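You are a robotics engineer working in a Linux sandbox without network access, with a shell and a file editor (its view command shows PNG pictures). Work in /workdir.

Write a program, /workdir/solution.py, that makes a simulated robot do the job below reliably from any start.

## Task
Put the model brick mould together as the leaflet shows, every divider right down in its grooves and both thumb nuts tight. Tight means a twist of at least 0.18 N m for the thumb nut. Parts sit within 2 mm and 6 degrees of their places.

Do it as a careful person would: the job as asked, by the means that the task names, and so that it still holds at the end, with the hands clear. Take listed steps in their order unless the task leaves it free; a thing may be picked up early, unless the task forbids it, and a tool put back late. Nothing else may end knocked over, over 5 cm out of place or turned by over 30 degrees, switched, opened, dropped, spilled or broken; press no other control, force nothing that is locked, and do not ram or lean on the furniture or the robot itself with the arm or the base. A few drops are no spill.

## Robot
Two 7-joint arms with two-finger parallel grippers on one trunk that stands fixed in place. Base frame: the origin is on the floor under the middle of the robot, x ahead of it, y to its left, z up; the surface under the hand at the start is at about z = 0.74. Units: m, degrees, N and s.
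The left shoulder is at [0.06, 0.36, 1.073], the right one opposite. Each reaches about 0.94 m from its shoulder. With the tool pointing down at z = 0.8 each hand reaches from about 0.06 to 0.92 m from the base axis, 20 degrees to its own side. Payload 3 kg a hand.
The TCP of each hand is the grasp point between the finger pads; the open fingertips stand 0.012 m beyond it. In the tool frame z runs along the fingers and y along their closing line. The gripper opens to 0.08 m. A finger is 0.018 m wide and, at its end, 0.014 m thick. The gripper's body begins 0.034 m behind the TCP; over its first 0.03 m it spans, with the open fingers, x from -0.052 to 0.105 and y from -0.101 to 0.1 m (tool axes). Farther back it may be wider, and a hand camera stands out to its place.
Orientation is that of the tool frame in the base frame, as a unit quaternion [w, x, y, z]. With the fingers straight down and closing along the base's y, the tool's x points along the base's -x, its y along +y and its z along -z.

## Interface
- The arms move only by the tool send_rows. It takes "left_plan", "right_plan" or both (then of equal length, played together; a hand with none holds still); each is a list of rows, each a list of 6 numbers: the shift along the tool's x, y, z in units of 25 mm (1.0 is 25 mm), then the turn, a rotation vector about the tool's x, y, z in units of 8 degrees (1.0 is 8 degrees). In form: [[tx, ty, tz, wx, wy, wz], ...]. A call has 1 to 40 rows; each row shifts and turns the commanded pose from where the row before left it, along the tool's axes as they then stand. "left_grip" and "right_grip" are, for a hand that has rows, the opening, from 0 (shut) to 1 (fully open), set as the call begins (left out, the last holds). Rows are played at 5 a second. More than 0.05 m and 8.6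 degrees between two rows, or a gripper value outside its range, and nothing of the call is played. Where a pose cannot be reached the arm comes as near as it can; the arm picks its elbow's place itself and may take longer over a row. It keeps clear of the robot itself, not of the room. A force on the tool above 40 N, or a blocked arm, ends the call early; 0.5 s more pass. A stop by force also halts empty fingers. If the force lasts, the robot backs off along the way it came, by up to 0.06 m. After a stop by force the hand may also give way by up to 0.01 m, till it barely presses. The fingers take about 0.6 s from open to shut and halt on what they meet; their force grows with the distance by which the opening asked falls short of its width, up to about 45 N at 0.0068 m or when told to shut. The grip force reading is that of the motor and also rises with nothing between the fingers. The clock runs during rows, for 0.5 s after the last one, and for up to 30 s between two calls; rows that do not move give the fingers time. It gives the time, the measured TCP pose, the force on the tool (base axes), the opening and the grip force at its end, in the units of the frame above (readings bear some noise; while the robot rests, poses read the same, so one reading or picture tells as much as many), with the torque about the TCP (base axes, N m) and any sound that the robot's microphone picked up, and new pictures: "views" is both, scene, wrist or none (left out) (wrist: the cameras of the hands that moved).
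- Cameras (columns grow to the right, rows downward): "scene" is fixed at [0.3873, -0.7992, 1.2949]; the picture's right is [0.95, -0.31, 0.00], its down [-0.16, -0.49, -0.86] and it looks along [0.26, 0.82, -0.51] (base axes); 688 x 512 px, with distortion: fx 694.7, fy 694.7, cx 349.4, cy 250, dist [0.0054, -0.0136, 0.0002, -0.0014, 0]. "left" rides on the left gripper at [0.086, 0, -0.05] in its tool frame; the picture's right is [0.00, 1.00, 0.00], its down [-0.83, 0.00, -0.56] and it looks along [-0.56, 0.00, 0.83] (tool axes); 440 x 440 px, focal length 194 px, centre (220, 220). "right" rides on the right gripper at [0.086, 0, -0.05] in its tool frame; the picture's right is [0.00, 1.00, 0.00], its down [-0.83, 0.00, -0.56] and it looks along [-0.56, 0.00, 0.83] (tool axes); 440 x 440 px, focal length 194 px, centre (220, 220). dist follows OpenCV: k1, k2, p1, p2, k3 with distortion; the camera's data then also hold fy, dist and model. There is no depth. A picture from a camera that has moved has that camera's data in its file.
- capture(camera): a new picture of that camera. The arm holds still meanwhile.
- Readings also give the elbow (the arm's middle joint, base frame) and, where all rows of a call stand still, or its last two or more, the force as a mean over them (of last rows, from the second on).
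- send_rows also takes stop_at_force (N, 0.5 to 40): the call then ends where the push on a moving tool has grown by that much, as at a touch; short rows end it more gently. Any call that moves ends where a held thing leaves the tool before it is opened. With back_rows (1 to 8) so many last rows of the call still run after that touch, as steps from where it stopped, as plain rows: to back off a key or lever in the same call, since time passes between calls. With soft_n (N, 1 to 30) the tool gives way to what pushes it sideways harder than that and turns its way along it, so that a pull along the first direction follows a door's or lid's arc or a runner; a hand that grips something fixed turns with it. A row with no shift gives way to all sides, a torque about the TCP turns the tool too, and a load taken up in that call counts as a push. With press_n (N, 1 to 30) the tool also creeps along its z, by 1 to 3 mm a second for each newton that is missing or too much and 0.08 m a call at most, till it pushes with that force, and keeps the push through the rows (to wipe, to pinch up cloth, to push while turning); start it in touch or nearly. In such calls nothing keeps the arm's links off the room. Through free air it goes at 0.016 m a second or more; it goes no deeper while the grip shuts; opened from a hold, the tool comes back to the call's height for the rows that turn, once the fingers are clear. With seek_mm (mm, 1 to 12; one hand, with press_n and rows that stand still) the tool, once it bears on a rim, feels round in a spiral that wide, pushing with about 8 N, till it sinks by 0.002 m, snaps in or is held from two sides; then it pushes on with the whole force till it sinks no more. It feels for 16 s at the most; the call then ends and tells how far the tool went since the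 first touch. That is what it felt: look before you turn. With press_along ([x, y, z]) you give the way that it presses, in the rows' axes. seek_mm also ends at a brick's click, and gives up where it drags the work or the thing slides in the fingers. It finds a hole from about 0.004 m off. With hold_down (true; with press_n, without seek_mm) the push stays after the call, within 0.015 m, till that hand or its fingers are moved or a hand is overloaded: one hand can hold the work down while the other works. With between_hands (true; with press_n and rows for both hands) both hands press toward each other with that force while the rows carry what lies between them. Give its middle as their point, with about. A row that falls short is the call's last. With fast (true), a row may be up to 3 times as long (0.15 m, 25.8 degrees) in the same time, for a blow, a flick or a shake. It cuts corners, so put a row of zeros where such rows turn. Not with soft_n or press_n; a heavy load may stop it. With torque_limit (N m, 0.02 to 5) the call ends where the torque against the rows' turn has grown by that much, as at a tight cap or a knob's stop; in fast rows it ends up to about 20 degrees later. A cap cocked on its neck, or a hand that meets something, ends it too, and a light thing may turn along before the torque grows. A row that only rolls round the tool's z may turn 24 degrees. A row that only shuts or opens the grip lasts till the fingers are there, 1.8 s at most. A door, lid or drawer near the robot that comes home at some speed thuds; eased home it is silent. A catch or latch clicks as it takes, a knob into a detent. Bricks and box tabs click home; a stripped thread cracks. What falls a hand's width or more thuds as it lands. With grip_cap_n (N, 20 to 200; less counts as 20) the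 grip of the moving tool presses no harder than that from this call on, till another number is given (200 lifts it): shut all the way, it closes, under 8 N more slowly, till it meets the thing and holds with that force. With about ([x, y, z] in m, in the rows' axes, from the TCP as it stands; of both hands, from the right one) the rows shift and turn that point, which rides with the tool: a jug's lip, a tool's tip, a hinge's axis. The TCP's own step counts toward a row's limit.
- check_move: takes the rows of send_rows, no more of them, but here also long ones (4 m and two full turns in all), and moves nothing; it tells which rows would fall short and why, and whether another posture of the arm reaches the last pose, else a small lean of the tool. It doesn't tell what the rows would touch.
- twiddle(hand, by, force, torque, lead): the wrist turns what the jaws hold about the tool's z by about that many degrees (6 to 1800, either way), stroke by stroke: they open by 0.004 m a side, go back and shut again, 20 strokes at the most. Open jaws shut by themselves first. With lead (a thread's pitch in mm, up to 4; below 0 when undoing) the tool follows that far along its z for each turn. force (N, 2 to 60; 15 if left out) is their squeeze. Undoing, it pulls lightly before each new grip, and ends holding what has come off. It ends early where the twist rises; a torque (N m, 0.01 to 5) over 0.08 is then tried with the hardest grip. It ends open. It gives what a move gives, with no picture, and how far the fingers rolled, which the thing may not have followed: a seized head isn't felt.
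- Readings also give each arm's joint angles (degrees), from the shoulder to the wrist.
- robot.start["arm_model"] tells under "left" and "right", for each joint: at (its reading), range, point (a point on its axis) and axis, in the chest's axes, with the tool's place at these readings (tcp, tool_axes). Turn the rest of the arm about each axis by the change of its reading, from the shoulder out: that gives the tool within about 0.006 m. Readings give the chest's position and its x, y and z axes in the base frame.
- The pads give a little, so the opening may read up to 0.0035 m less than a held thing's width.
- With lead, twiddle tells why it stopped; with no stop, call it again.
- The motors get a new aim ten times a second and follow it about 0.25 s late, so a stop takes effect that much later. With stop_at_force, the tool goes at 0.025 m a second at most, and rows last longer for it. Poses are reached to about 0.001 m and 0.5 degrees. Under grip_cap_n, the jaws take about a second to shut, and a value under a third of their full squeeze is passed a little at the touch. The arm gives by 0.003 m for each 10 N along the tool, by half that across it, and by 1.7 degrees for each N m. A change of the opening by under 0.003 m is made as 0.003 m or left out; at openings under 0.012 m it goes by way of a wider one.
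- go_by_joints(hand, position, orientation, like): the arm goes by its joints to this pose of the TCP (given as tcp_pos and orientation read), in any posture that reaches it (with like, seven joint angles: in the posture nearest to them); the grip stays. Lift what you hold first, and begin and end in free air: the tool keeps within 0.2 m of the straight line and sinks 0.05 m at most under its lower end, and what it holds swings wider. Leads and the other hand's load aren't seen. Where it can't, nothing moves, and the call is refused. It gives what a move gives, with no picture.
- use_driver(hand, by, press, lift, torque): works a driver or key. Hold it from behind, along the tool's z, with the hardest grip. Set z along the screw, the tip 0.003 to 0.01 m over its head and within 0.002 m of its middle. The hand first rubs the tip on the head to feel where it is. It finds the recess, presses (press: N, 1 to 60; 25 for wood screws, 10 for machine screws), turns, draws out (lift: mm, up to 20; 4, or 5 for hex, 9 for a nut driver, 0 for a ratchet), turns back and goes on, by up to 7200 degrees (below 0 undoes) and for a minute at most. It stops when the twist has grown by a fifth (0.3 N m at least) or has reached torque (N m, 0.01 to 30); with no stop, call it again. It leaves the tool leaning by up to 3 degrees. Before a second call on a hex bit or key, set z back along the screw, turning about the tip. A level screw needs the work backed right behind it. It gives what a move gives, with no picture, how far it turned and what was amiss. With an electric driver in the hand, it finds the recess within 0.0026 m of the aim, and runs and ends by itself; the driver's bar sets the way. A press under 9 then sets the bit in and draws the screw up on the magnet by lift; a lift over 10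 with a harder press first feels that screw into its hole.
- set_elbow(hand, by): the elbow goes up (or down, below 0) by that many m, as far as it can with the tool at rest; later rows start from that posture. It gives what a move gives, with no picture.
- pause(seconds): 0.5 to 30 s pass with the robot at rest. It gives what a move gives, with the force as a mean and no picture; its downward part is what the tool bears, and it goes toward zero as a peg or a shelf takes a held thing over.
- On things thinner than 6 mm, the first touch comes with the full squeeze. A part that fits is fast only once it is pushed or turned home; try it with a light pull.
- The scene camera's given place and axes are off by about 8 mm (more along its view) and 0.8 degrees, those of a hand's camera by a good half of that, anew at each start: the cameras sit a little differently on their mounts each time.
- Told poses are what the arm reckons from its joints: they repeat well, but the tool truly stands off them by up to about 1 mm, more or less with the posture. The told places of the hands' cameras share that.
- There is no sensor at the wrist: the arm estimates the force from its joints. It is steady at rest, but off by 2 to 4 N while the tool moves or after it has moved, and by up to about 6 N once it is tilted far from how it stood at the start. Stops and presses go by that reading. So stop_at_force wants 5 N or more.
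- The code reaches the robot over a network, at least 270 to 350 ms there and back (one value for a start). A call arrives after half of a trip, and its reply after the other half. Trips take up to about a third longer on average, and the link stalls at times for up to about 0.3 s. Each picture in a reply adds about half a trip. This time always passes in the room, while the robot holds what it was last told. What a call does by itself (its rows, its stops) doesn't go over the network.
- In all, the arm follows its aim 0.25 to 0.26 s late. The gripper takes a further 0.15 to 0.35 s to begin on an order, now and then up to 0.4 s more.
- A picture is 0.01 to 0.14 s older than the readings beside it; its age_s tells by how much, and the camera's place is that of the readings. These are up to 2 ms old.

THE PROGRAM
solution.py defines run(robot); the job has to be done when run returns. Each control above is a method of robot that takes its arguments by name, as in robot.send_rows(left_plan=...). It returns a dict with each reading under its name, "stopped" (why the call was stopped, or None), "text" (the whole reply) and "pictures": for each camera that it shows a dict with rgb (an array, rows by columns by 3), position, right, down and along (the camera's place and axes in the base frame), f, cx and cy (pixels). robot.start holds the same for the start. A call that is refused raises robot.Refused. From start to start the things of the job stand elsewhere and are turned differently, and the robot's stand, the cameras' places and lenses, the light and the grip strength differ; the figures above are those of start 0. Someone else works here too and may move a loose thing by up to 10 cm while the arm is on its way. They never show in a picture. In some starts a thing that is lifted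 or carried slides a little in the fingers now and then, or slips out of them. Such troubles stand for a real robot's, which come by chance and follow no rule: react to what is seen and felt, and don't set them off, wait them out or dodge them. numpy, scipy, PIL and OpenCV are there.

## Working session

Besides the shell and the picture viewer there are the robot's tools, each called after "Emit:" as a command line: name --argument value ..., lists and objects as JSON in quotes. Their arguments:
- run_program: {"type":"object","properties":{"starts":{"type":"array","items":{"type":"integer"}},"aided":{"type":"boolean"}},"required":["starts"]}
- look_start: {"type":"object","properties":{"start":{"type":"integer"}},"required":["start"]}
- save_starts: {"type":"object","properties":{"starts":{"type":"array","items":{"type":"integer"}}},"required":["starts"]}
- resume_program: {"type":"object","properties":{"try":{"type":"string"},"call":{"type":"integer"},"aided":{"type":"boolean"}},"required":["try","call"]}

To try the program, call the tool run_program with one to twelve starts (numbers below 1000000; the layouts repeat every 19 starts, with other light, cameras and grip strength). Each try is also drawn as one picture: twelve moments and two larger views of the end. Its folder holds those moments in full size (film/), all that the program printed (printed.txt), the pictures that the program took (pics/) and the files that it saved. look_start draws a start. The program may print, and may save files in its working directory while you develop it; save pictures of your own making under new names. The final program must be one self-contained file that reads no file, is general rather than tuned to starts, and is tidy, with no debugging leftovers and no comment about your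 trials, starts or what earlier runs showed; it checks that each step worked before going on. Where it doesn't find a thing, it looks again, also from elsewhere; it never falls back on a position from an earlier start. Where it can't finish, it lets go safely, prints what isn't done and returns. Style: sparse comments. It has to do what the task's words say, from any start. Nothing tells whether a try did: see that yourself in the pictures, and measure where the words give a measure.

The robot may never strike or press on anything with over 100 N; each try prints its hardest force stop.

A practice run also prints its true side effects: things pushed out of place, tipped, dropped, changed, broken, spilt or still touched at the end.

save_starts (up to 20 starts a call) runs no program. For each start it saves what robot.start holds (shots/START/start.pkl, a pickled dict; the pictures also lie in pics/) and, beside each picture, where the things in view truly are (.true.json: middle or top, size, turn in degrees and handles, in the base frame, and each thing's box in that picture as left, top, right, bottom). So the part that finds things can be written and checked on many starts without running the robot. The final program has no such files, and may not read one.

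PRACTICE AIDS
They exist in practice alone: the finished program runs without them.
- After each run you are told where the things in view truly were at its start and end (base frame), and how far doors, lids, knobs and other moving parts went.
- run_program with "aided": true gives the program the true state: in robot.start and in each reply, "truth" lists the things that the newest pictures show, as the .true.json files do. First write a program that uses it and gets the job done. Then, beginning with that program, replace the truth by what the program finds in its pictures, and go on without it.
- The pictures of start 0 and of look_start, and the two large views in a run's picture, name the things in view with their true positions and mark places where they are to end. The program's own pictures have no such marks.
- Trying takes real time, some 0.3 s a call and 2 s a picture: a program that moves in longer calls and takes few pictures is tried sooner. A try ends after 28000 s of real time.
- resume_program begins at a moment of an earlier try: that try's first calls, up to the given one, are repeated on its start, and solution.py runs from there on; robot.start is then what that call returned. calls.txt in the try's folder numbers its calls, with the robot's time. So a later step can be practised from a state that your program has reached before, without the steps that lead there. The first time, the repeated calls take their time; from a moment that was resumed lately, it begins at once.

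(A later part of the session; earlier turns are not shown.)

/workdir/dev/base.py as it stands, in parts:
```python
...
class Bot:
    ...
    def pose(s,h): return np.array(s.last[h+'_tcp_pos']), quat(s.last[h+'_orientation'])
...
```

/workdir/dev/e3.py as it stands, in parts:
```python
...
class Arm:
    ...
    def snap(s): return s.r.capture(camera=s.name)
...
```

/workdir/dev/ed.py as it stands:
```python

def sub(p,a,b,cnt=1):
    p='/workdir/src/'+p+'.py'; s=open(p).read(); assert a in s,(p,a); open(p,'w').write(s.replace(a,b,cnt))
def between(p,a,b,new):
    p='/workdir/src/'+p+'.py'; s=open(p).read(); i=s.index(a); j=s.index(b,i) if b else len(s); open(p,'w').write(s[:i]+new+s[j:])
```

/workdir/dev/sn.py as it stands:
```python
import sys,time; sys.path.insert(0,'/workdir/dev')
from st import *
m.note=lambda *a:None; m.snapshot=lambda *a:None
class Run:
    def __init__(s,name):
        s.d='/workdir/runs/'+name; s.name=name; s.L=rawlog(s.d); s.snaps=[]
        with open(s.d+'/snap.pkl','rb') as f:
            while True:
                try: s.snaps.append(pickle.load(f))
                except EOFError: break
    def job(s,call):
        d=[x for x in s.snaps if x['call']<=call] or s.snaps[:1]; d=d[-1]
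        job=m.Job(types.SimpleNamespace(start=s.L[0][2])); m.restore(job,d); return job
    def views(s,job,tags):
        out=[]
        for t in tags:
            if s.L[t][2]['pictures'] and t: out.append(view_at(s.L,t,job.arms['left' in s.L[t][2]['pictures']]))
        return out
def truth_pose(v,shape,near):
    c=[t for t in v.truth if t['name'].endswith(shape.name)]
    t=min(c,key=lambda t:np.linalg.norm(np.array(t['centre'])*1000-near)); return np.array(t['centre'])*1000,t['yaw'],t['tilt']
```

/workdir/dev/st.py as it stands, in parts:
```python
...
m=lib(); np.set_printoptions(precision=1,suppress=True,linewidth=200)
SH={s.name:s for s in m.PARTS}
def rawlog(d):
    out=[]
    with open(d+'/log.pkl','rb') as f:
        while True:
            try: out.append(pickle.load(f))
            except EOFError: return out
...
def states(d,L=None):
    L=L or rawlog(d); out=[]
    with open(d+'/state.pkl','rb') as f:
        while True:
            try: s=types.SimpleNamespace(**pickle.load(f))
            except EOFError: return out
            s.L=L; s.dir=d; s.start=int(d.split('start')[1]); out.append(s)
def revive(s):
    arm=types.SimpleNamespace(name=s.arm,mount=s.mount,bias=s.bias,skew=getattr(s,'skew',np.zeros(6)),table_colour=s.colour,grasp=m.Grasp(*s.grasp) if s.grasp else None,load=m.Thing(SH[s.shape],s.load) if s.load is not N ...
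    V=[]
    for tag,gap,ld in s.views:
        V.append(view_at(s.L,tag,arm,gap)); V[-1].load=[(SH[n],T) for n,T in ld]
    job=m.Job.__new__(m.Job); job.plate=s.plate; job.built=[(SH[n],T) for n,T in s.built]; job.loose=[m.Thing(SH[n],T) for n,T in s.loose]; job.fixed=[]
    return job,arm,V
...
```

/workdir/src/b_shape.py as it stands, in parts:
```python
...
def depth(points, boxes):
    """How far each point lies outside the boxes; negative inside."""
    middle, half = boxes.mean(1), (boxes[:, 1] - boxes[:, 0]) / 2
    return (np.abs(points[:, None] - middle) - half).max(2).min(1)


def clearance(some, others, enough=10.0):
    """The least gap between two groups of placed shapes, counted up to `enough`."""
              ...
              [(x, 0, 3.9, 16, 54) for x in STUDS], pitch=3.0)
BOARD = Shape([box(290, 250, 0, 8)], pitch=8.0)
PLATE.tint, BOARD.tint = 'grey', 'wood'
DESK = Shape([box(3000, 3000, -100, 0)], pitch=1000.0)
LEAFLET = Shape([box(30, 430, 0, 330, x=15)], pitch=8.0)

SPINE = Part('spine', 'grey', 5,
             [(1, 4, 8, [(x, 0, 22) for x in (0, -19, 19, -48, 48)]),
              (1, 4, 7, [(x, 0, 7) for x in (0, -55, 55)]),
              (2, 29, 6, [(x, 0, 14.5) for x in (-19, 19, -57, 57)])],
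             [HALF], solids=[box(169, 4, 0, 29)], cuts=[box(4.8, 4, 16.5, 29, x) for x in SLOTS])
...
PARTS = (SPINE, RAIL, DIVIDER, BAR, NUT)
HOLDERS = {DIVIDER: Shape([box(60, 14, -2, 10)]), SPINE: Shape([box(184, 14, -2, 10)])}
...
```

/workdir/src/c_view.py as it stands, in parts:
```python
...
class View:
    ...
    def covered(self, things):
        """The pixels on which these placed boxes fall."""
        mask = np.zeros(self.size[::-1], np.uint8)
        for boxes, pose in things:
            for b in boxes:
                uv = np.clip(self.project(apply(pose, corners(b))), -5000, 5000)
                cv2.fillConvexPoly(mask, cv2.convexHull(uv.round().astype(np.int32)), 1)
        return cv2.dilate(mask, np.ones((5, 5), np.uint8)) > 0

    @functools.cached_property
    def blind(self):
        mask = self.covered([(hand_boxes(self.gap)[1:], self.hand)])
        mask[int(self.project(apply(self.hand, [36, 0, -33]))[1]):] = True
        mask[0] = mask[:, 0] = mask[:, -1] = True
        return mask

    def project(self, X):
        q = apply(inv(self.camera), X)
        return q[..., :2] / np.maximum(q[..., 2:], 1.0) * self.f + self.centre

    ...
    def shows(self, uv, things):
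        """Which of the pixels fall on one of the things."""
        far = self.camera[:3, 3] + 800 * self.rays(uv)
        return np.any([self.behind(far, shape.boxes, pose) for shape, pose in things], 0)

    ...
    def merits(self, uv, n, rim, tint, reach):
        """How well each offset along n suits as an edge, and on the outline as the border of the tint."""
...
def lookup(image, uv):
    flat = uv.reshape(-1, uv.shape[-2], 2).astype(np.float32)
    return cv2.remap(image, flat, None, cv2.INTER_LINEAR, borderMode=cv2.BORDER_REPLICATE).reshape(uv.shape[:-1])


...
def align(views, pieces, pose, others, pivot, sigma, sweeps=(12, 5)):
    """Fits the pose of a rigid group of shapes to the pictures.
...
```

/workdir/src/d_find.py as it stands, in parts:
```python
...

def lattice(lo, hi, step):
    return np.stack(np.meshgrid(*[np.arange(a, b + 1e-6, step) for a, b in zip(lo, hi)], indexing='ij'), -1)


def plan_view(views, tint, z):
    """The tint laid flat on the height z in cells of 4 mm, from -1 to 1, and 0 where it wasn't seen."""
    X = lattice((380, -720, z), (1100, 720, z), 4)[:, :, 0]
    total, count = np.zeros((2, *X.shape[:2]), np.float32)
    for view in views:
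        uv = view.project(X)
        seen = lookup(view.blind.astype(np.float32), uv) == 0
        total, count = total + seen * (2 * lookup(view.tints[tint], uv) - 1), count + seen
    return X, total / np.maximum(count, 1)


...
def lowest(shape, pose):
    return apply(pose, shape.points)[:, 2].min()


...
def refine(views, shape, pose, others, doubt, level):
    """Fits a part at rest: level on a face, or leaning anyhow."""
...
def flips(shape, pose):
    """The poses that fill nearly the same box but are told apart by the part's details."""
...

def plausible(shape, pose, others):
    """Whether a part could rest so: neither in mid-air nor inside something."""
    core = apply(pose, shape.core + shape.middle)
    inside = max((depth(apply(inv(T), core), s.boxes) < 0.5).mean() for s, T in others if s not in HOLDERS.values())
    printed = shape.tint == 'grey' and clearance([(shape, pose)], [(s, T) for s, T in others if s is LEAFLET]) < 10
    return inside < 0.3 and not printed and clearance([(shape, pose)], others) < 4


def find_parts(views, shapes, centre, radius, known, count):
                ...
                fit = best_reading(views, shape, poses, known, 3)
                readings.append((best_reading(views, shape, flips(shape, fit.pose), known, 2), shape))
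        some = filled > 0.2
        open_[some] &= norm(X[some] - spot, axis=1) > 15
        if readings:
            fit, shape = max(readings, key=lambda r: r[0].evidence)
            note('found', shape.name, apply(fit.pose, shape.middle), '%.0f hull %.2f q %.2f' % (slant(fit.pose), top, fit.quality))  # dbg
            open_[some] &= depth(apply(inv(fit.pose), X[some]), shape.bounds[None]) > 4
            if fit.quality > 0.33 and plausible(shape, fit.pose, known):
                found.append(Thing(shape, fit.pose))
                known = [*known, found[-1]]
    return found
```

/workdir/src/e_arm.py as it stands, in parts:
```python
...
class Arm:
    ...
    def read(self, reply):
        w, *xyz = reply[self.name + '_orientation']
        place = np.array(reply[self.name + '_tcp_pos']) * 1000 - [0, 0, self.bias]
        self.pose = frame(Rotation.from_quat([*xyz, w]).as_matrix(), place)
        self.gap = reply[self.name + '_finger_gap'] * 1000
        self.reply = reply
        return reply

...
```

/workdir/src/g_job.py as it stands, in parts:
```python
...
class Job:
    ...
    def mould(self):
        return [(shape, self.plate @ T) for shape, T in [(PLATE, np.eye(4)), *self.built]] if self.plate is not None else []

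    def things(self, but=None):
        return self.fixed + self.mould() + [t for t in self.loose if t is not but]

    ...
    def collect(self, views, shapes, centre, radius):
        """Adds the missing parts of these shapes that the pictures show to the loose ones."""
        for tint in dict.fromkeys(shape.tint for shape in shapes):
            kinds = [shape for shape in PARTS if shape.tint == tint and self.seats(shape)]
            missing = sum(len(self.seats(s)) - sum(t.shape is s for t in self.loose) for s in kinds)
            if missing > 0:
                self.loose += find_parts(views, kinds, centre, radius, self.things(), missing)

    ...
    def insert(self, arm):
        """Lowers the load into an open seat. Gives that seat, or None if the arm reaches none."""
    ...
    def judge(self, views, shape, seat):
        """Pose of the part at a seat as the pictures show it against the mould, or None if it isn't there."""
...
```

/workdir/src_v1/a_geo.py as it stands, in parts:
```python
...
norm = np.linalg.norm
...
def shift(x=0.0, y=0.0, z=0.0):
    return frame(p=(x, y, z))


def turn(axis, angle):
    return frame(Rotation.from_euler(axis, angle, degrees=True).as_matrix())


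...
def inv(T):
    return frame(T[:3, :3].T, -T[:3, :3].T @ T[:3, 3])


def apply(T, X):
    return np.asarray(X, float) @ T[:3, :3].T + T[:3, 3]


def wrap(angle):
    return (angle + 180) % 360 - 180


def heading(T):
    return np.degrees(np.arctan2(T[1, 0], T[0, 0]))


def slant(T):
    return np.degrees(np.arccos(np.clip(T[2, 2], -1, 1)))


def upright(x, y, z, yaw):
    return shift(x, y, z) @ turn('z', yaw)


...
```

View /workdir/m1.png

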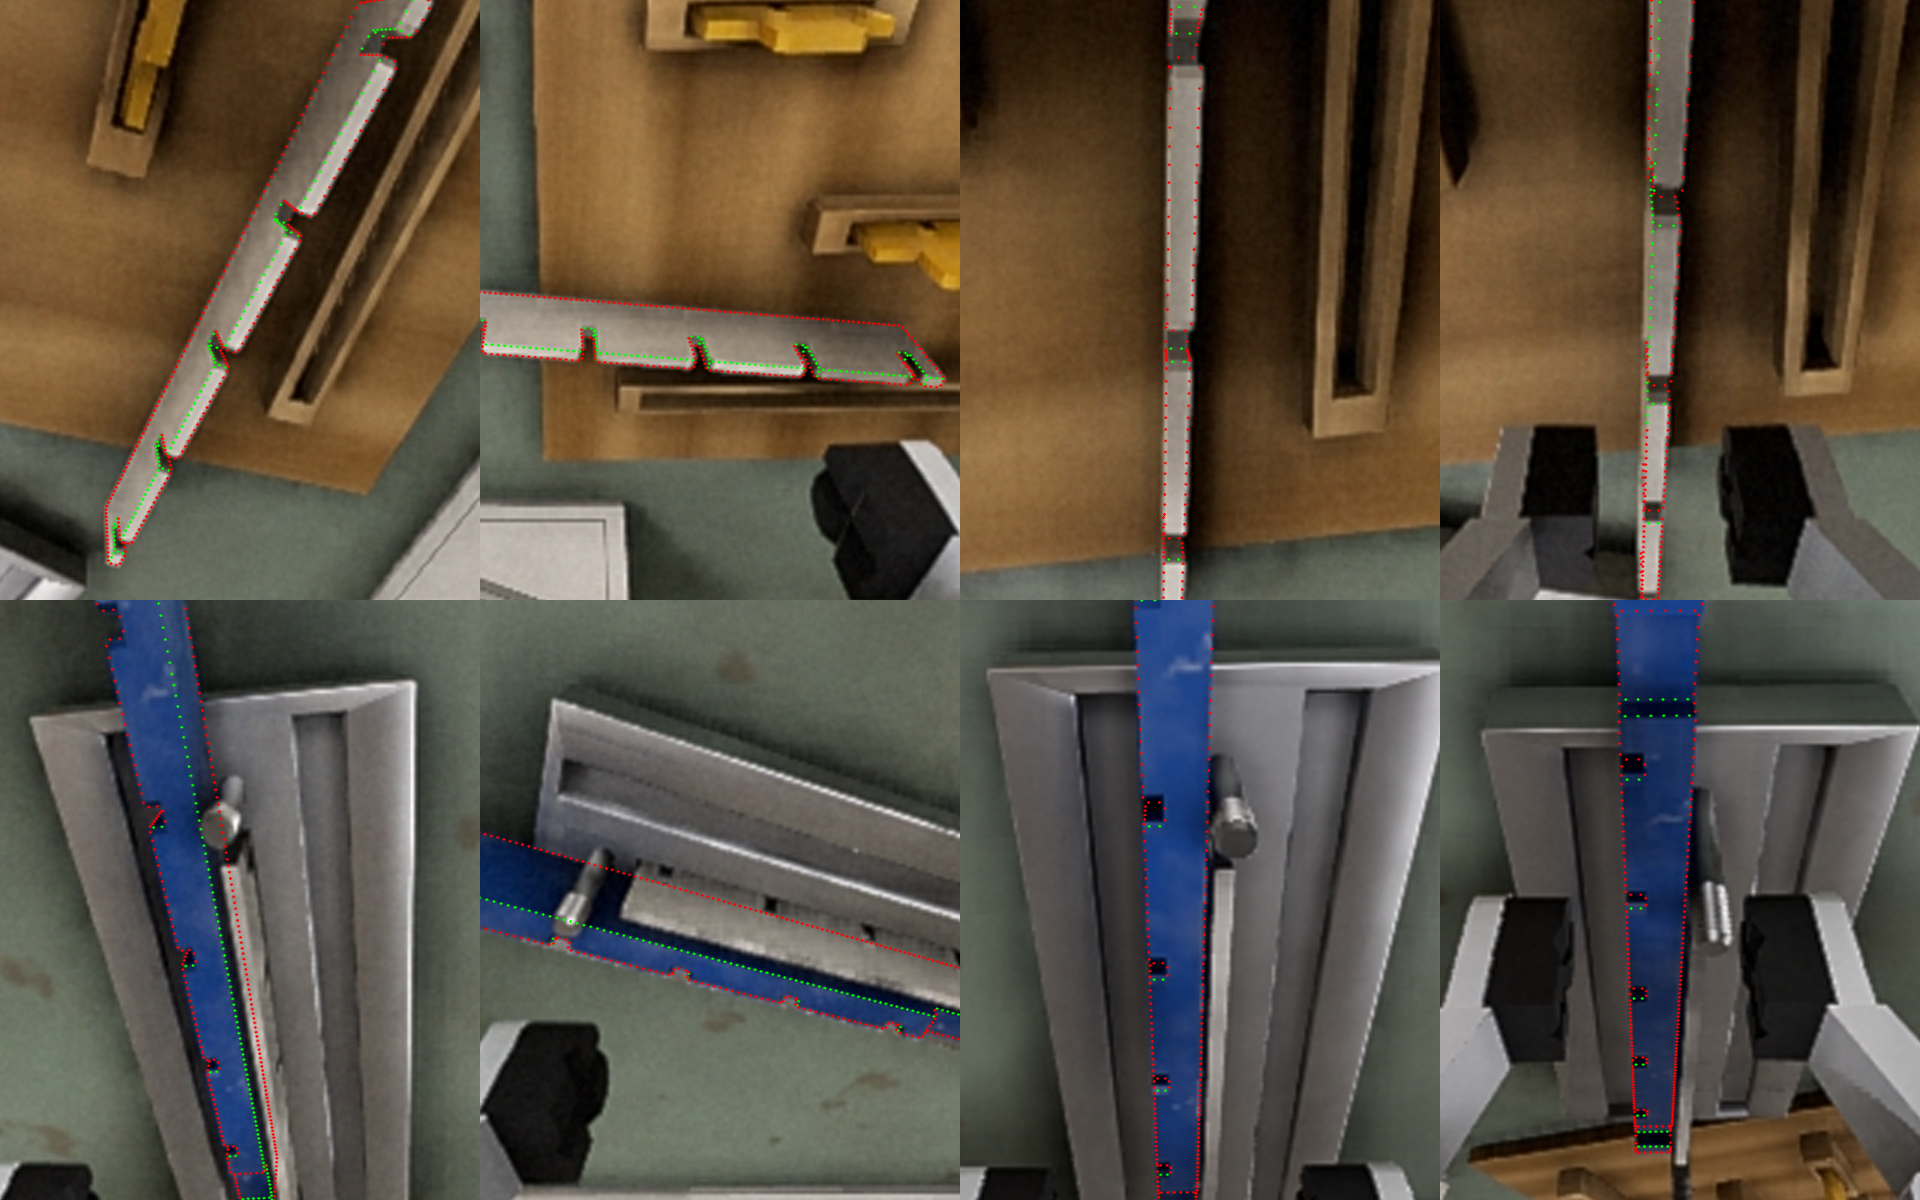

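```bash
cd /workdir; export OMP_NUM_THREADS=1 OPENBLAS_NUM_THREADS=1; cp -r src src_v2; cat >> dev/sn.py <<'E'
import re
def pseudo(d):
    """a first snapshot for runs that kept none"""
    S=states(d); txt=open(d+'/dbg.txt').read(); num=lambda s:[float(x) for x in re.findall(r'-?\d+\.?\d*',s)]
    fixed=[('desk',m.shift(z=740))]
    for l in txt.split('\n'):
        if l.startswith('board'): v=num(l); fixed.append(('board',m.upright(v[1],v[2],740,v[4])))
        if l.startswith('leaflet'): v=num(l); lf=m.upright(*v[:4])@m.turn('y',34); fixed.append(('leaflet',lf))
    arms=[]
    for n in('right','left'):
        s=next(s for s in S if s.arm==n); arms.append(dict(mount=s.mount,skew=getattr(s,'skew',np.zeros(6)),bias=s.bias,table_colour=s.colour))
    return dict(call=34,plate=S[0].plate,leaflet=lf,fixed=fixed,loose=[],built=[],todo=[(s.name,T) for s,T in m.SEATS],last_seen=None,arms=arms)
_init=Run.__init__
def init(s,name):
    if glob.glob('/workdir/runs/'+name+'/snap.pkl'): return _init(s,name)
    s.d='/workdir/runs/'+name; s.name=name; s.L=rawlog(s.d); s.snaps=[pseudo(s.d)]; s.only_first=True
Run.__init__=init
def surveys(R):
    """(tags, centre, distance) of each set of three views about one point"""
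    caps=[(i,h,p) for i,(n,k,r) in enumerate(R.L) if i for h,p in r['pictures'].items()]; out=[]; k=0
    while k+2<len(caps):
        t=caps[k:k+3]; P=[np.array(p['position'])*1000 for _,_,p in t]; A=[np.array(p['along']) for _,_,p in t]
        D=[(750-p[2])/a[2] for p,a in zip(P,A)]; C=[p+d*a for p,d,a in zip(P,D,A)]; Y=[np.degrees(np.arctan2(a[1],a[0])) for a in A]
        if len({h for _,h,_ in t})==1 and t[2][0]-t[0][0]<7 and min(D)>170 and np.ptp(D)<12 and np.ptp(C,axis=0).max()<70 and all(abs(m.wrap(Y[i]-Y[i+1]))>35 for i in(0,1)):
            out.append(([i for i,_,_ in t],np.median(C,0),np.mean(D))); k+=3
        else: k+=1
    return out
def cases(R):
    for tags,c,D in surveys(R):
        first=tags[0]<R.snaps[0]['call']
        if not first and getattr(R,'only_first',0): return
        job=R.job(tags[0])
        if first: job.loose=[]; job.fixed=[(s,T) for s,T in job.fixed if s not in m.HOLDERS.values()]
        V=R.views(job,tags); shapes=list(m.PARTS[1:]+m.PARTS[:1]) if first else [job.todo[0][0]]; rad=170 if first else 0.7*D
        if first: c=min((T[:3,3] for s,T in job.fixed if s is m.BOARD),key=lambda p:np.linalg.norm(p-c))
        true={}
        for v in V:
            for t in v.truth or []:
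                for s in m.PARTS:
                    p=np.array(t['centre'])*1000
                    if t['name'].endswith(s.name) and not any(q is s and np.linalg.norm(m.apply(T,q.middle)-p)<8 for q,T in job.things()): true[tuple(p.round(-1))+(s.name,)]=(s,p,t.get('yaw'),t.get('tilt'))
        true=list(true.values()); want=[t for t in true if t[0] in shapes and abs(t[1]-c)[:2].max()<rad-15]
        yield types.SimpleNamespace(R=R,tags=tags,job=job,V=V,shapes=shapes,c=c,rad=rad,first=first,true=true,want=want)
E
cat > dev/f1.py <<'E'
from sn import *
import multiprocessing as mp
mode=sys.argv[1]; names=[d.split('/')[-1] for p in sys.argv[2:] for d in sorted(glob.glob('/workdir/runs/'+p))]
def work(name):
    try: R=Run(name)
    except StopIteration: return ''
    out=[]; seen=set(); n=ok=0; t0=time.time()
    for C in cases(R):
        key=tuple(tuple(t[1].round(-1)) for t in C.want)
        if C.first!=(mode=='first') or not C.want or key in seen: continue
        seen.add(key); n0=len(C.job.loose); C.job.collect(C.V,C.shapes,C.c,C.rad); F=C.job.loose[n0:]
        for s,p,yaw,tilt in C.want:
            f=min([t for t in F if t.shape is s],key=lambda t:np.linalg.norm(t.middle-p),default=None); n+=1
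            if f is None or np.linalg.norm(f.middle-p)>45: out.append(f'{name} {C.tags[0]} MISS {s.name} {p} {tilt}'); continue
            e=np.linalg.norm(f.middle-p); sl=m.slant(f.pose); dt=abs(sl-tilt) if s is not m.BAR else min(abs(sl-tilt),abs(180-sl-tilt))
            dy=abs(m.wrap(m.heading(f.pose)-yaw)); dy=dy if s is m.RAIL else min(dy,180-dy)
            if e>4 or dt>8 or (tilt<5 and s is not m.NUT and dy>5): out.append(f'{name} {C.tags[0]} OFF {s.name} {p} {tilt} err {f.middle-p} slant {sl:.0f} dyaw {dy:.0f}')
            else: ok+=1
        for f in F:
            if not any(s is f.shape and np.linalg.norm(f.middle-p)<45 for s,p,_,_ in C.true): out.append(f'{name} {C.tags[0]} PHANTOM {f.shape.name} {f.middle}')
    return '\n'.join(out+[f'{name}: {ok}/{n} {time.time()-t0:.0f}s'])
with mp.Pool(2) as P:
    for r in P.imap(work,names): print(r,flush=True)
E
cd dev; timeout 570 python3 f1.py search '013_*'
```

```text
013_start40: 3/3 23s
013_start41 46 OFF spine [756. 289. 762.] 0 err [ 0.8 -0.2  0.8] slant 180 dyaw 1
013_start41 2272 OFF bar [ 643. -145.  752.] 0 err [-0.6  0.3  0.6] slant 0 dyaw 90
013_start41 2410 OFF bar [589. -66. 744.] 0 err [-0.1  0.9  0.5] slant 0 dyaw 90
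013_start41 2436 MISS bar [436.  28. 754.] 8
013_start41 2697 MISS nut [464.  31. 758.] 66
013_start41: 5/10 34s
013_start42 46 OFF spine [756. 272. 762.] 0 err [ 0.3 11.2  0.7] slant 180 dyaw 0
013_start42 240 MISS divider [470.  57. 760.] 130
013_start42: 3/5 24s
013_start43 176 MISS spine [654. -47. 772.] 0
013_start43: 0/1 8s
013_start44 126 OFF rail [683. -97. 761.] 90 err [  4.2 -14.4  -0.2] slant 89 dyaw 0
013_start44 304 MISS rail [705.  49. 770.] 179
013_start44 304 MISS rail [699.  55. 799.] 1
013_start44 2725 OFF bar [ 635. -130.  752.] 0 err [-0.5  0.9 -1. ] slant 0 dyaw 90
013_start44: 2/6 25s
013_start45 47 MISS spine [665.   1. 772.] 0
013_start45: 0/1 9s
```

```bash
cd /workdir; export OMP_NUM_THREADS=1 OPENBLAS_NUM_THREADS=1; cat > /tmp/e.py <<'E'
import sys; sys.path.insert(0,'/workdir/dev')
from ed import *
between('d_find',"            detail = (abs(","        found.append((total.max()",'''            rim &= ~view.shows(view.project(X) + 2 * n, [(s, T) for s, T in others if s.tint == shape.tint])
            detail = (abs(apply(inv(pose), X) - shape.middle) < half - 0.1)[:, 1:].any(1)
            if detail.any():
                uv = view.project(X[detail] + slides[:, None, None] * pose[:3, 0])
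                merit = np.array([view.merits(at, n[detail], rim[detail], shape.tint, 1)[:, 2] for at in uv])
                total += (merit * (lookup(view.blind.astype(np.float32), uv) == 0)) @ share[detail]
''')
E
python3 /tmp/e.py; cd dev; sed -i 's/print("      ",\*a)/print("      ",*a,flush=True)/; s/mp.Pool(2)/mp.Pool(1 if os.environ.get("V") else 2)/' f1.py; V=1 timeout 570 python3 f1.py search '013_*'
```

```text
       found divider [637.2 231.1 769.2] 0 top 591 q 0.60
       found divider [586.9 147.2 746.4] 90 top 1040 q 0.67
       found divider [569.7 350.3 769.4] 0 top 575 q 0.58
013_start40: 3/3 30s
         ways [(-54, 30, 0), (-49, 150, 0)]
       found spine [883.9 190.7 760.1] 150 top 3519 q -0.08
         ways [(-23, 44, -33), (-36, 136, -27)]
       found spine [882.5 161.6 761.4] 42 top 3535 q 0.08
         ways [(-62, 145, 0), (-49, 35, 1)]
       found spine [868.1 195.  776.5] 35 top 3554 q -0.00
         ways [(170, 0, 0), (11, 180, 0), (101, 180, 0), (80, 0, 0)]
       found rail [649.1  13.3 772.7] 0 top 3235 q 0.69
         ways [(95, 90, 0), (-113, 90, 0), (8, 90, 0), (-25, 90, 0)]
       found rail [709.3 -33.1 754.5] 90 top 5854 q 0.77
       found divider [648.7 171.7 777.3] 0 top 494 q 0.68
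       found bar [ 642.4 -144.7  752.6] 0 top 1029 q 0.89
       found bar [628.1 -14.2 785. ] 175 top 936 q 0.46
       found bar [627.9 -13.7 785. ] 175 top 951 q 0.48
       found bar [588.9 -65.2 744.5] 180 top 1030 q 0.82
       found bar [436.1  28.  754.3] 166 top 955 q 0.77
       found bar [436.1  28.  754.2] 166 top 932 q 0.77
       found bar [436.1  28.  754.3] 166 top 922 q 0.77
       found nut [469.   33.7 753.4] 180 top 1013 q 0.07
       found nut [477.2  28.3 759.1] 100 top 1009 q 0.16
       found nut [471.6  29.4 755.8] 57 top 989 q 0.08
013_start41 46 MISS spine [756. 289. 762.] 0
013_start41 2436 MISS bar [436.  28. 754.] 8
013_start41 2697 MISS nut [464.  31. 758.] 66
013_start41: 7/10 47s
         ways [(3, 156, 14), (3, 24, 14)]
       found spine [907.2 183.4 754.5] 0 top 3531 q 0.00
         ways [(3, 45, 2), (3, 135, 2)]
       found spine [910.4 197.2 750.6] 133 top 3525 q 0.01
         ways [(3, 45, 2), (3, 135, 2)]
       found spine [910.4 197.2 750.6] 133 top 3525 q 0.01
       found divider [650.  250.9 770.6] 90 top 645 q 0.49
       found divider [469.8  57.4 760.5] 130 top 487 q 0.59
       found nut [ 602.  -253.4  760.9] 0 top 870 q 0.80
       found nut [466.   67.6 746.3] 72 top 777 q -0.06
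       found nut [523.7 139.1 753.2] 180 top 589 q 0.60
013_start42 46 MISS spine [756. 272. 762.] 0
013_start42: 4/5 26s
         ways [(-36, 150, 17), (-48, 30, -25)]
       found spine [830.7 -82.2 800.4] 149 top 3441 q -0.10
         ways [(-48, 144, -20), (-53, 36, -20)]
       found spine [832.8 -83.4 795.7] 147 top 3397 q -0.09
         ways [(-51, 22, -40), (-47, 158, -44)]
       found spine [836.2 -27.  795.7] 159 top 3381 q -0.15
013_start43 176 MISS spine [654. -47. 772.] 0
013_start43: 0/1 8s
         ways [(109, 90, 0), (-31, 90, -1)]
       found spine [755.4 241.3 749.6] 90 top 3740 q 0.75
         ways [(198, 90, 0), (55, 90, -1), (116, 90, 0), (137, 90, 1)]
       found rail [684.1 -97.1 760.9] 91 top 5770 q 0.61
         ways [(51, 178, 0), (-42, 2, 0), (4, 2, 0), (5, 178, 0)]
       found rail [705.3  47.6 770.2] 178 top 4476 q 0.70
         ways [(-38, 142, -8), (-169, 38, -8), (-70, 38, -17), (-135, 142, 8)]
       found rail [704.6  47.8 779.3] 142 top 5363 q 0.06
         ways [(-40, 52, 0), (-140, 128, 0), (-42, 128, 0), (-138, 52, 0)]
       found rail [701.4  56.4 795.9] 51 top 5237 q 0.06
         ways [(-36, 142, -8), (-172, 38, -8), (-72, 38, 8), (-136, 142, 8)]
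       found rail [704.5  47.8 778.4] 142 top 5330 q 0.06
       found bar [ 634.5 -129.2  750.8] 0 top 952 q 0.88
       found bar [ 634.5 -129.1  751. ] 180 top 906 q 0.86
       found bar [ 634.5 -129.1  751. ] 180 top 746 q 0.86
013_start44 304 MISS rail [705.  49. 770.] 179
013_start44 304 MISS rail [699.  55. 799.] 1
013_start44: 4/6 26s
         ways [(-43, 15, -38), (-56, 165, 32)]
       found spine [831.6  36.2 794.8] 18 top 3148 q -0.12
         ways [(-43, 15, -38), (-56, 165, 32)]
       found spine [831.6  36.2 794.8] 18 top 3148 q -0.12
         ways [(-43, 15, -38), (-56, 165, 32)]
       found spine [831.6  36.2 794.8] 18 top 3148 q -0.12
013_start45 47 MISS spine [665.   1. 772.] 0
013_start45: 0/1 9s
```

```bash
cd /workdir; export OMP_NUM_THREADS=1 OPENBLAS_NUM_THREADS=1; cat > /tmp/e.py <<'E'
import sys; sys.path.insert(0,'/workdir/dev')
from ed import *
between('c_view',"        for boxes, pose in things:\n            for b in boxes:","        return cv2.dilate(mask",'''        for boxes, pose in things:
            for b in boxes:
                X = apply(pose, b[0] + (b[1] - b[0]) * lattice((0, 0, 0), (1, 1, 1), 0.125).reshape(-1, 3))
                X = X[apply(inv(self.camera), X)[:, 2] > 10]
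                if len(X):
                    cv2.fillConvexPoly(mask, cv2.convexHull(self.project(X).round().astype(np.int32)), 1)
''')
between('d_find',"def lattice(","def plan_view","")
sub('a_geo',"def upright(","""def lattice(lo, hi, step):
    return np.stack(np.meshgrid(*[np.arange(a, b + 1e-6, step) for a, b in zip(lo, hi)], indexing='ij'), -1)


def upright(""")
sub('b_shape',"PLATE.tint, BOARD.tint = 'grey', 'wood'\n","")
sub('b_shape',"pitch=8.0)\n\nSPINE","pitch=8.0)\nPLATE.tint, BOARD.tint, LEAFLET.tint = 'grey', 'wood', 'grey'\n\nSPINE")
between('d_find',"def plausible(","def read_part",'''def credible(shape, fit, others):
    """Whether the part is where this fit has it. A fair fit must also rest neither in mid-air nor inside something."""
    X = apply(fit.pose, shape.skin + shape.middle)
    inside = max((depth(apply(inv(T), X), s.boxes) < -1.5).mean() for s, T in others if s not in HOLDERS.values())
    rests = inside < 0.2 and clearance([(shape, fit.pose)], others) < 4
    printed = shape.tint == 'grey' and clearance([(shape, fit.pose)], [(s, T) for s, T in others if s is LEAFLET]) < 10
    return fit.quality > (0.33 if rests else 0.6) and not printed


''')
sub('d_find',"if fit.quality > 0.33 and plausible(shape, fit.pose, known):","if credible(shape, fit, known):")
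E
python3 /tmp/e.py; cat > /tmp/a.py <<'E'
import sys; sys.path.insert(0,'/workdir/dev')
from sn import *
import itertools
for name,t0 in (('013_start43',176),('013_start45',47)):
    R=Run(name); CC=[C for C in cases(R) if not C.first and C.want][:3:2]
    for C in CC:
        P=C.job.plate; O=C.job.things(); t=time.time(); fits=[]
        print(name,C.tags,C.c,C.want[0][1:],m.apply(m.inv(P),C.want[0][1]))
        for roll,y,yaw in itertools.product((0,90),range(-48,49,16),range(-30,31,15)):
            T=P@m.upright(0,y,0,yaw)@m.turn('x',roll)@m.shift(*-m.SPINE.middle); T=m.shift(z=758-m.lowest(m.SPINE,T))@T
            piv=m.shift(*m.apply(T,m.SPINE.middle))@m.turn('z',m.heading(T))
            fits.append(m.align(C.V,[(m.SPINE,np.eye(4))],T,O,piv,[3,8,1.5,2,0.5,7],(16,6)))
        fits.sort(key=lambda f:-f.quality); print(time.time()-t)
        for f in fits[:8]:
            w=m.ways_round(C.V,m.SPINE,m.flips(m.SPINE,f.pose),O)
            b=max(w,key=lambda w:w[0]); print('  ev %.0f q %.2f'%(f.evidence,f.quality),m.apply(m.inv(P)@b[1],m.SPINE.middle),round(m.slant(b[1])),round(m.heading(m.inv(P)@b[1])),[round(x[0]) for x in w])
E
python3 /tmp/a.py
```

```text
013_start43 [176, 178, 180] [667.4 -52.  750. ] (array([654., -47., 772.]), -99.0, 0) [ 22.3 -13.   30. ]
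9.149413347244263
  ev 148 q 0.24 [ 22.9 -12.4  30.6] 0 1 [87, 18]
  ev 145 q 0.23 [ 23.2 -12.4  30.6] 0 1 [89, 19]
  ev 142 q 0.22 [ 23.2 -12.5  30.6] 0 1 [91, 21]
  ev 122 q 0.19 [ 33.9 -34.5  16. ] 88 0 [-49, -42]
  ev 126 q 0.19 [37.2 32.2 18.3] 91 0 [-17, -53]
  ev 126 q 0.19 [37.4 32.2 18.3] 91 0 [-16, -52]
  ev 121 q 0.18 [ 33.8 -34.5  16. ] 88 0 [-52, -42]
  ev 119 q 0.18 [ 34.1 -34.5  16. ] 88 0 [-48, -43]
013_start45 [47, 49, 51] [660.2  -2.5 750. ] (array([665.,   1., 772.]), -79.0, 0) [-28.7   5.5  30. ]
10.10329270362854
  ev 121 q 0.19 [-28.9   5.9  30.3] 1 -2 [55, -1]
  ev 120 q 0.19 [-28.9   6.   30.3] 0 -2 [54, -1]
  ev 110 q 0.17 [-29.1   6.   30.2] 0 -2 [55, -1]
  ev 93 q 0.16 [ -6.4 -48.6  28.9] 180 0 [-11, 9]
  ev 93 q 0.16 [ -6.7 -48.6  29. ] 180 0 [-12, 8]
  ev 94 q 0.16 [-23.3 -48.7  29.4] 180 0 [-10, 8]
  ev 101 q 0.16 [-36.5  33.   17.1] 91 0 [-18, -49]
  ev 97 q 0.15 [-36.2  32.3  18.1] 91 0 [-20, -51]
013_start45 [119, 121, 123] [666.6 -26.5 750. ] (array([665.,   1., 772.]), -79.0, 0) [-28.7   5.5  30. ]
9.606416463851929
  ev 118 q 0.21 [-29.2   6.   30.1] 1 -2 [58, 4]
  ev 114 q 0.20 [-28.7   5.9  30.2] 1 -2 [57, 3]
  ev 99 q 0.19 [-18.  -49.2  29.3] 179 0 [1, 11]
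  ev 99 q 0.19 [  2.4 -49.2  29.3] 179 0 [0, 10]
  ev 98 q 0.19 [-18.5 -49.1  29.2] 179 0 [1, 11]
  ev 95 q 0.18 [  2.4 -49.2  29.3] 178 0 [0, 9]
  ev 102 q 0.18 [-29.1   5.7  30.3] 1 -1 [55, 3]
  ev 100 q 0.17 [-29.8  32.6  17.7] 92 0 [-18, -47]
```

```bash
cd /workdir; export OMP_NUM_THREADS=1 OPENBLAS_NUM_THREADS=1; cat > /tmp/a.py <<'E'
import sys; sys.path.insert(0,'/workdir/dev')
from sn import *
import multiprocessing as mp
def work(name):
    R=Run(name); out=[name]
    fmt=lambda w,P:'/'.join('%d%s'%(v,'' if abs((m.inv(p)@T)[0,3])<3 else '@%d'%(m.inv(p)@T)[0,3]) for (v,T),p in zip(w,P))
    for l in open(R.d+'/dbg.txt'):
        w=l.split()
        if w[:1]==['pick'] and w[1] in('rail','spine') and int(w[3])<320:
            shape=SH[w[1]]; tag=int(w[3]); job=R.job(tag); V=R.views(job,range(tag,tag+3)); hand=np.array([float(x) for x in re.findall(r'-?\d+\.?\d*',l.split('hand')[1])][:3])
            c,yaw,tilt=truth_pose(V[0],shape,hand)
            if tilt>3: continue
            T=m.upright(*c,yaw)@m.shift(*-shape.middle); O=[t for t in job.things() if np.linalg.norm(m.apply(tuple(t)[1],tuple(t)[0].middle)-c)>20 or tuple(t)[0] is not shape]
            T=m.refine(V,shape,T,O,1.5,False).pose; P=m.flips(shape,T); out.append('p'+w[1][0]+':'+fmt(m.ways_round(V,shape,P,O),P))
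    out.append('\n    '); n=0
    for s in states(R.d,R.L):
        if s.kind=='judge' and s.shape in('rail','spine') and not any(b[0]==s.shape=='spine' for b in s.built) and s.views[0][0]<320:
            job,arm,V=revive(s); shape=SH[s.shape]; T=job.judge(V,shape,s.seat)
            if T is None: out.append('None'); continue
            P=m.flips(shape,T); out.append('j'+s.shape[0]+':'+fmt(m.ways_round(V,shape,P,job.mould()),P))
    return ' '.join(out)
with mp.Pool(2) as P:
    for r in P.imap(work,[d.split('/')[-1] for d in sorted(glob.glob('/workdir/runs/01[23]*'))]): print(r,flush=True)
E
python3 /tmp/a.py
```

```text
012_start21 ps:88/33 pr:41/55@5/38/53@-5 pr:74/-6/31/37 
     js:50/1 jr:108/-70/58/-20 jr:113/-4/62/45
012_start22 ps:67/24 pr:119/-8/81/39 pr:79/16/26/70 
     js:47/-9 jr:95/-5/21/68 jr:110/-77/36/-5
012_start23 ps:79/10 pr:60/-9@25/13/38 pr:63/-10/19/40 
     js:49/-2 jr:100/-77/44/-21 jr:112/2/52/62
012_start24 ps:83/33 pr:72/-3/17/52 pr:69/-5/20/43 
     js:13/-17@11 jr:114/-73/43/-2 jr:120/2/55/67
012_start25 ps:69/16 pr:70/-1/15/53 pr:119/-3/59/57 
     js:58/-5 jr:119/-67/51/0 jr:99/-6/37/59
012_start29 ps:86/33 pr:89/-14@42/55/17 pr:84@3/-13@43/61@33/14 pr:31@4/-12@-38/22@-4/-12 pr:56/2/23/35 pr:51@3/-12@-37/37@-3/-8 pr:36@3/-20@41/12@-4/-2 
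     js:48/0 jr:62/2/12/53 None jr:65/-91@40/35/-65 jr:73/-80@40/39/-65
012_start31 ps:67/36 pr:66/-9/17/40 pr:68/-6/22/38 
     js:20/-11@5 jr:68/-76@40/32/-50 jr:93/0/29/63
012_start35 ps:72/37 pr:101/-9/48/43 pr:59/27/40/47 
     js:54/-7@6 jr:71/-85@39/29/-44 None jr:107/-72/58/-23
013_start40 ps:82/12@4 pr:50/44@5/32/52 pr:62/-6@28/23/26 
     js:50/-4 jr:106/-68/52/-14 jr:105/1/50/55
013_start41 ps:78/24 ps:69/41 ps:75/54 pr:69/-8/15/46 pr:125/20/51/95 pr:74/20/27/69 pr:68/-8/21/46 
     js:-17@-12/21 jr:-31/-77@-40/-4/-92@40 jr:121/-70@39/63/-22
013_start42 ps:73/15 ps:73/29@3 ps:62/32 pr:82/-1/25/55 pr:81/-2/23/61 
     js:42/-8 jr:102/-79@40/35/-11 jr:122/-5/53/63multiprocessing.pool.RemoteTraceback: 
"""
Traceback (most recent call last):
  File "/tmp/a.py", line 16, in work
    for s in states(R.d,R.L):
             ~~~~~~^^^^^^^^^
  File "/workdir/dev/st.py", line 20, in states
    with open(d+'/state.pkl','rb') as f:
         ~~~~^^^^^^^^^^^^^^^^^^^^^
FileNotFoundError: [Errno 2] No such file or directory: '/workdir/runs/013_start43/state.pkl'
"""

The above exception was the direct cause of the following exception:

Traceback (most recent call last):
  File "/tmp/a.py", line 23, in <module>
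    for r in P.imap(work,[d.split('/')[-1] for d in sorted(glob.glob('/workdir/runs/01[23]*'))]): print(r,flush=True)
             ~~~~~~^^^^^^^^^^^^^^^^^^^^^^^^^^^^^^^^^^^^^^^^^^^^^^^^^^^^^^^^^^^^^^^^^^^^^^^^^^^^^
FileNotFoundError: [Errno 2] No such file or directory: '/workdir/runs/013_start43/state.pkl'
```

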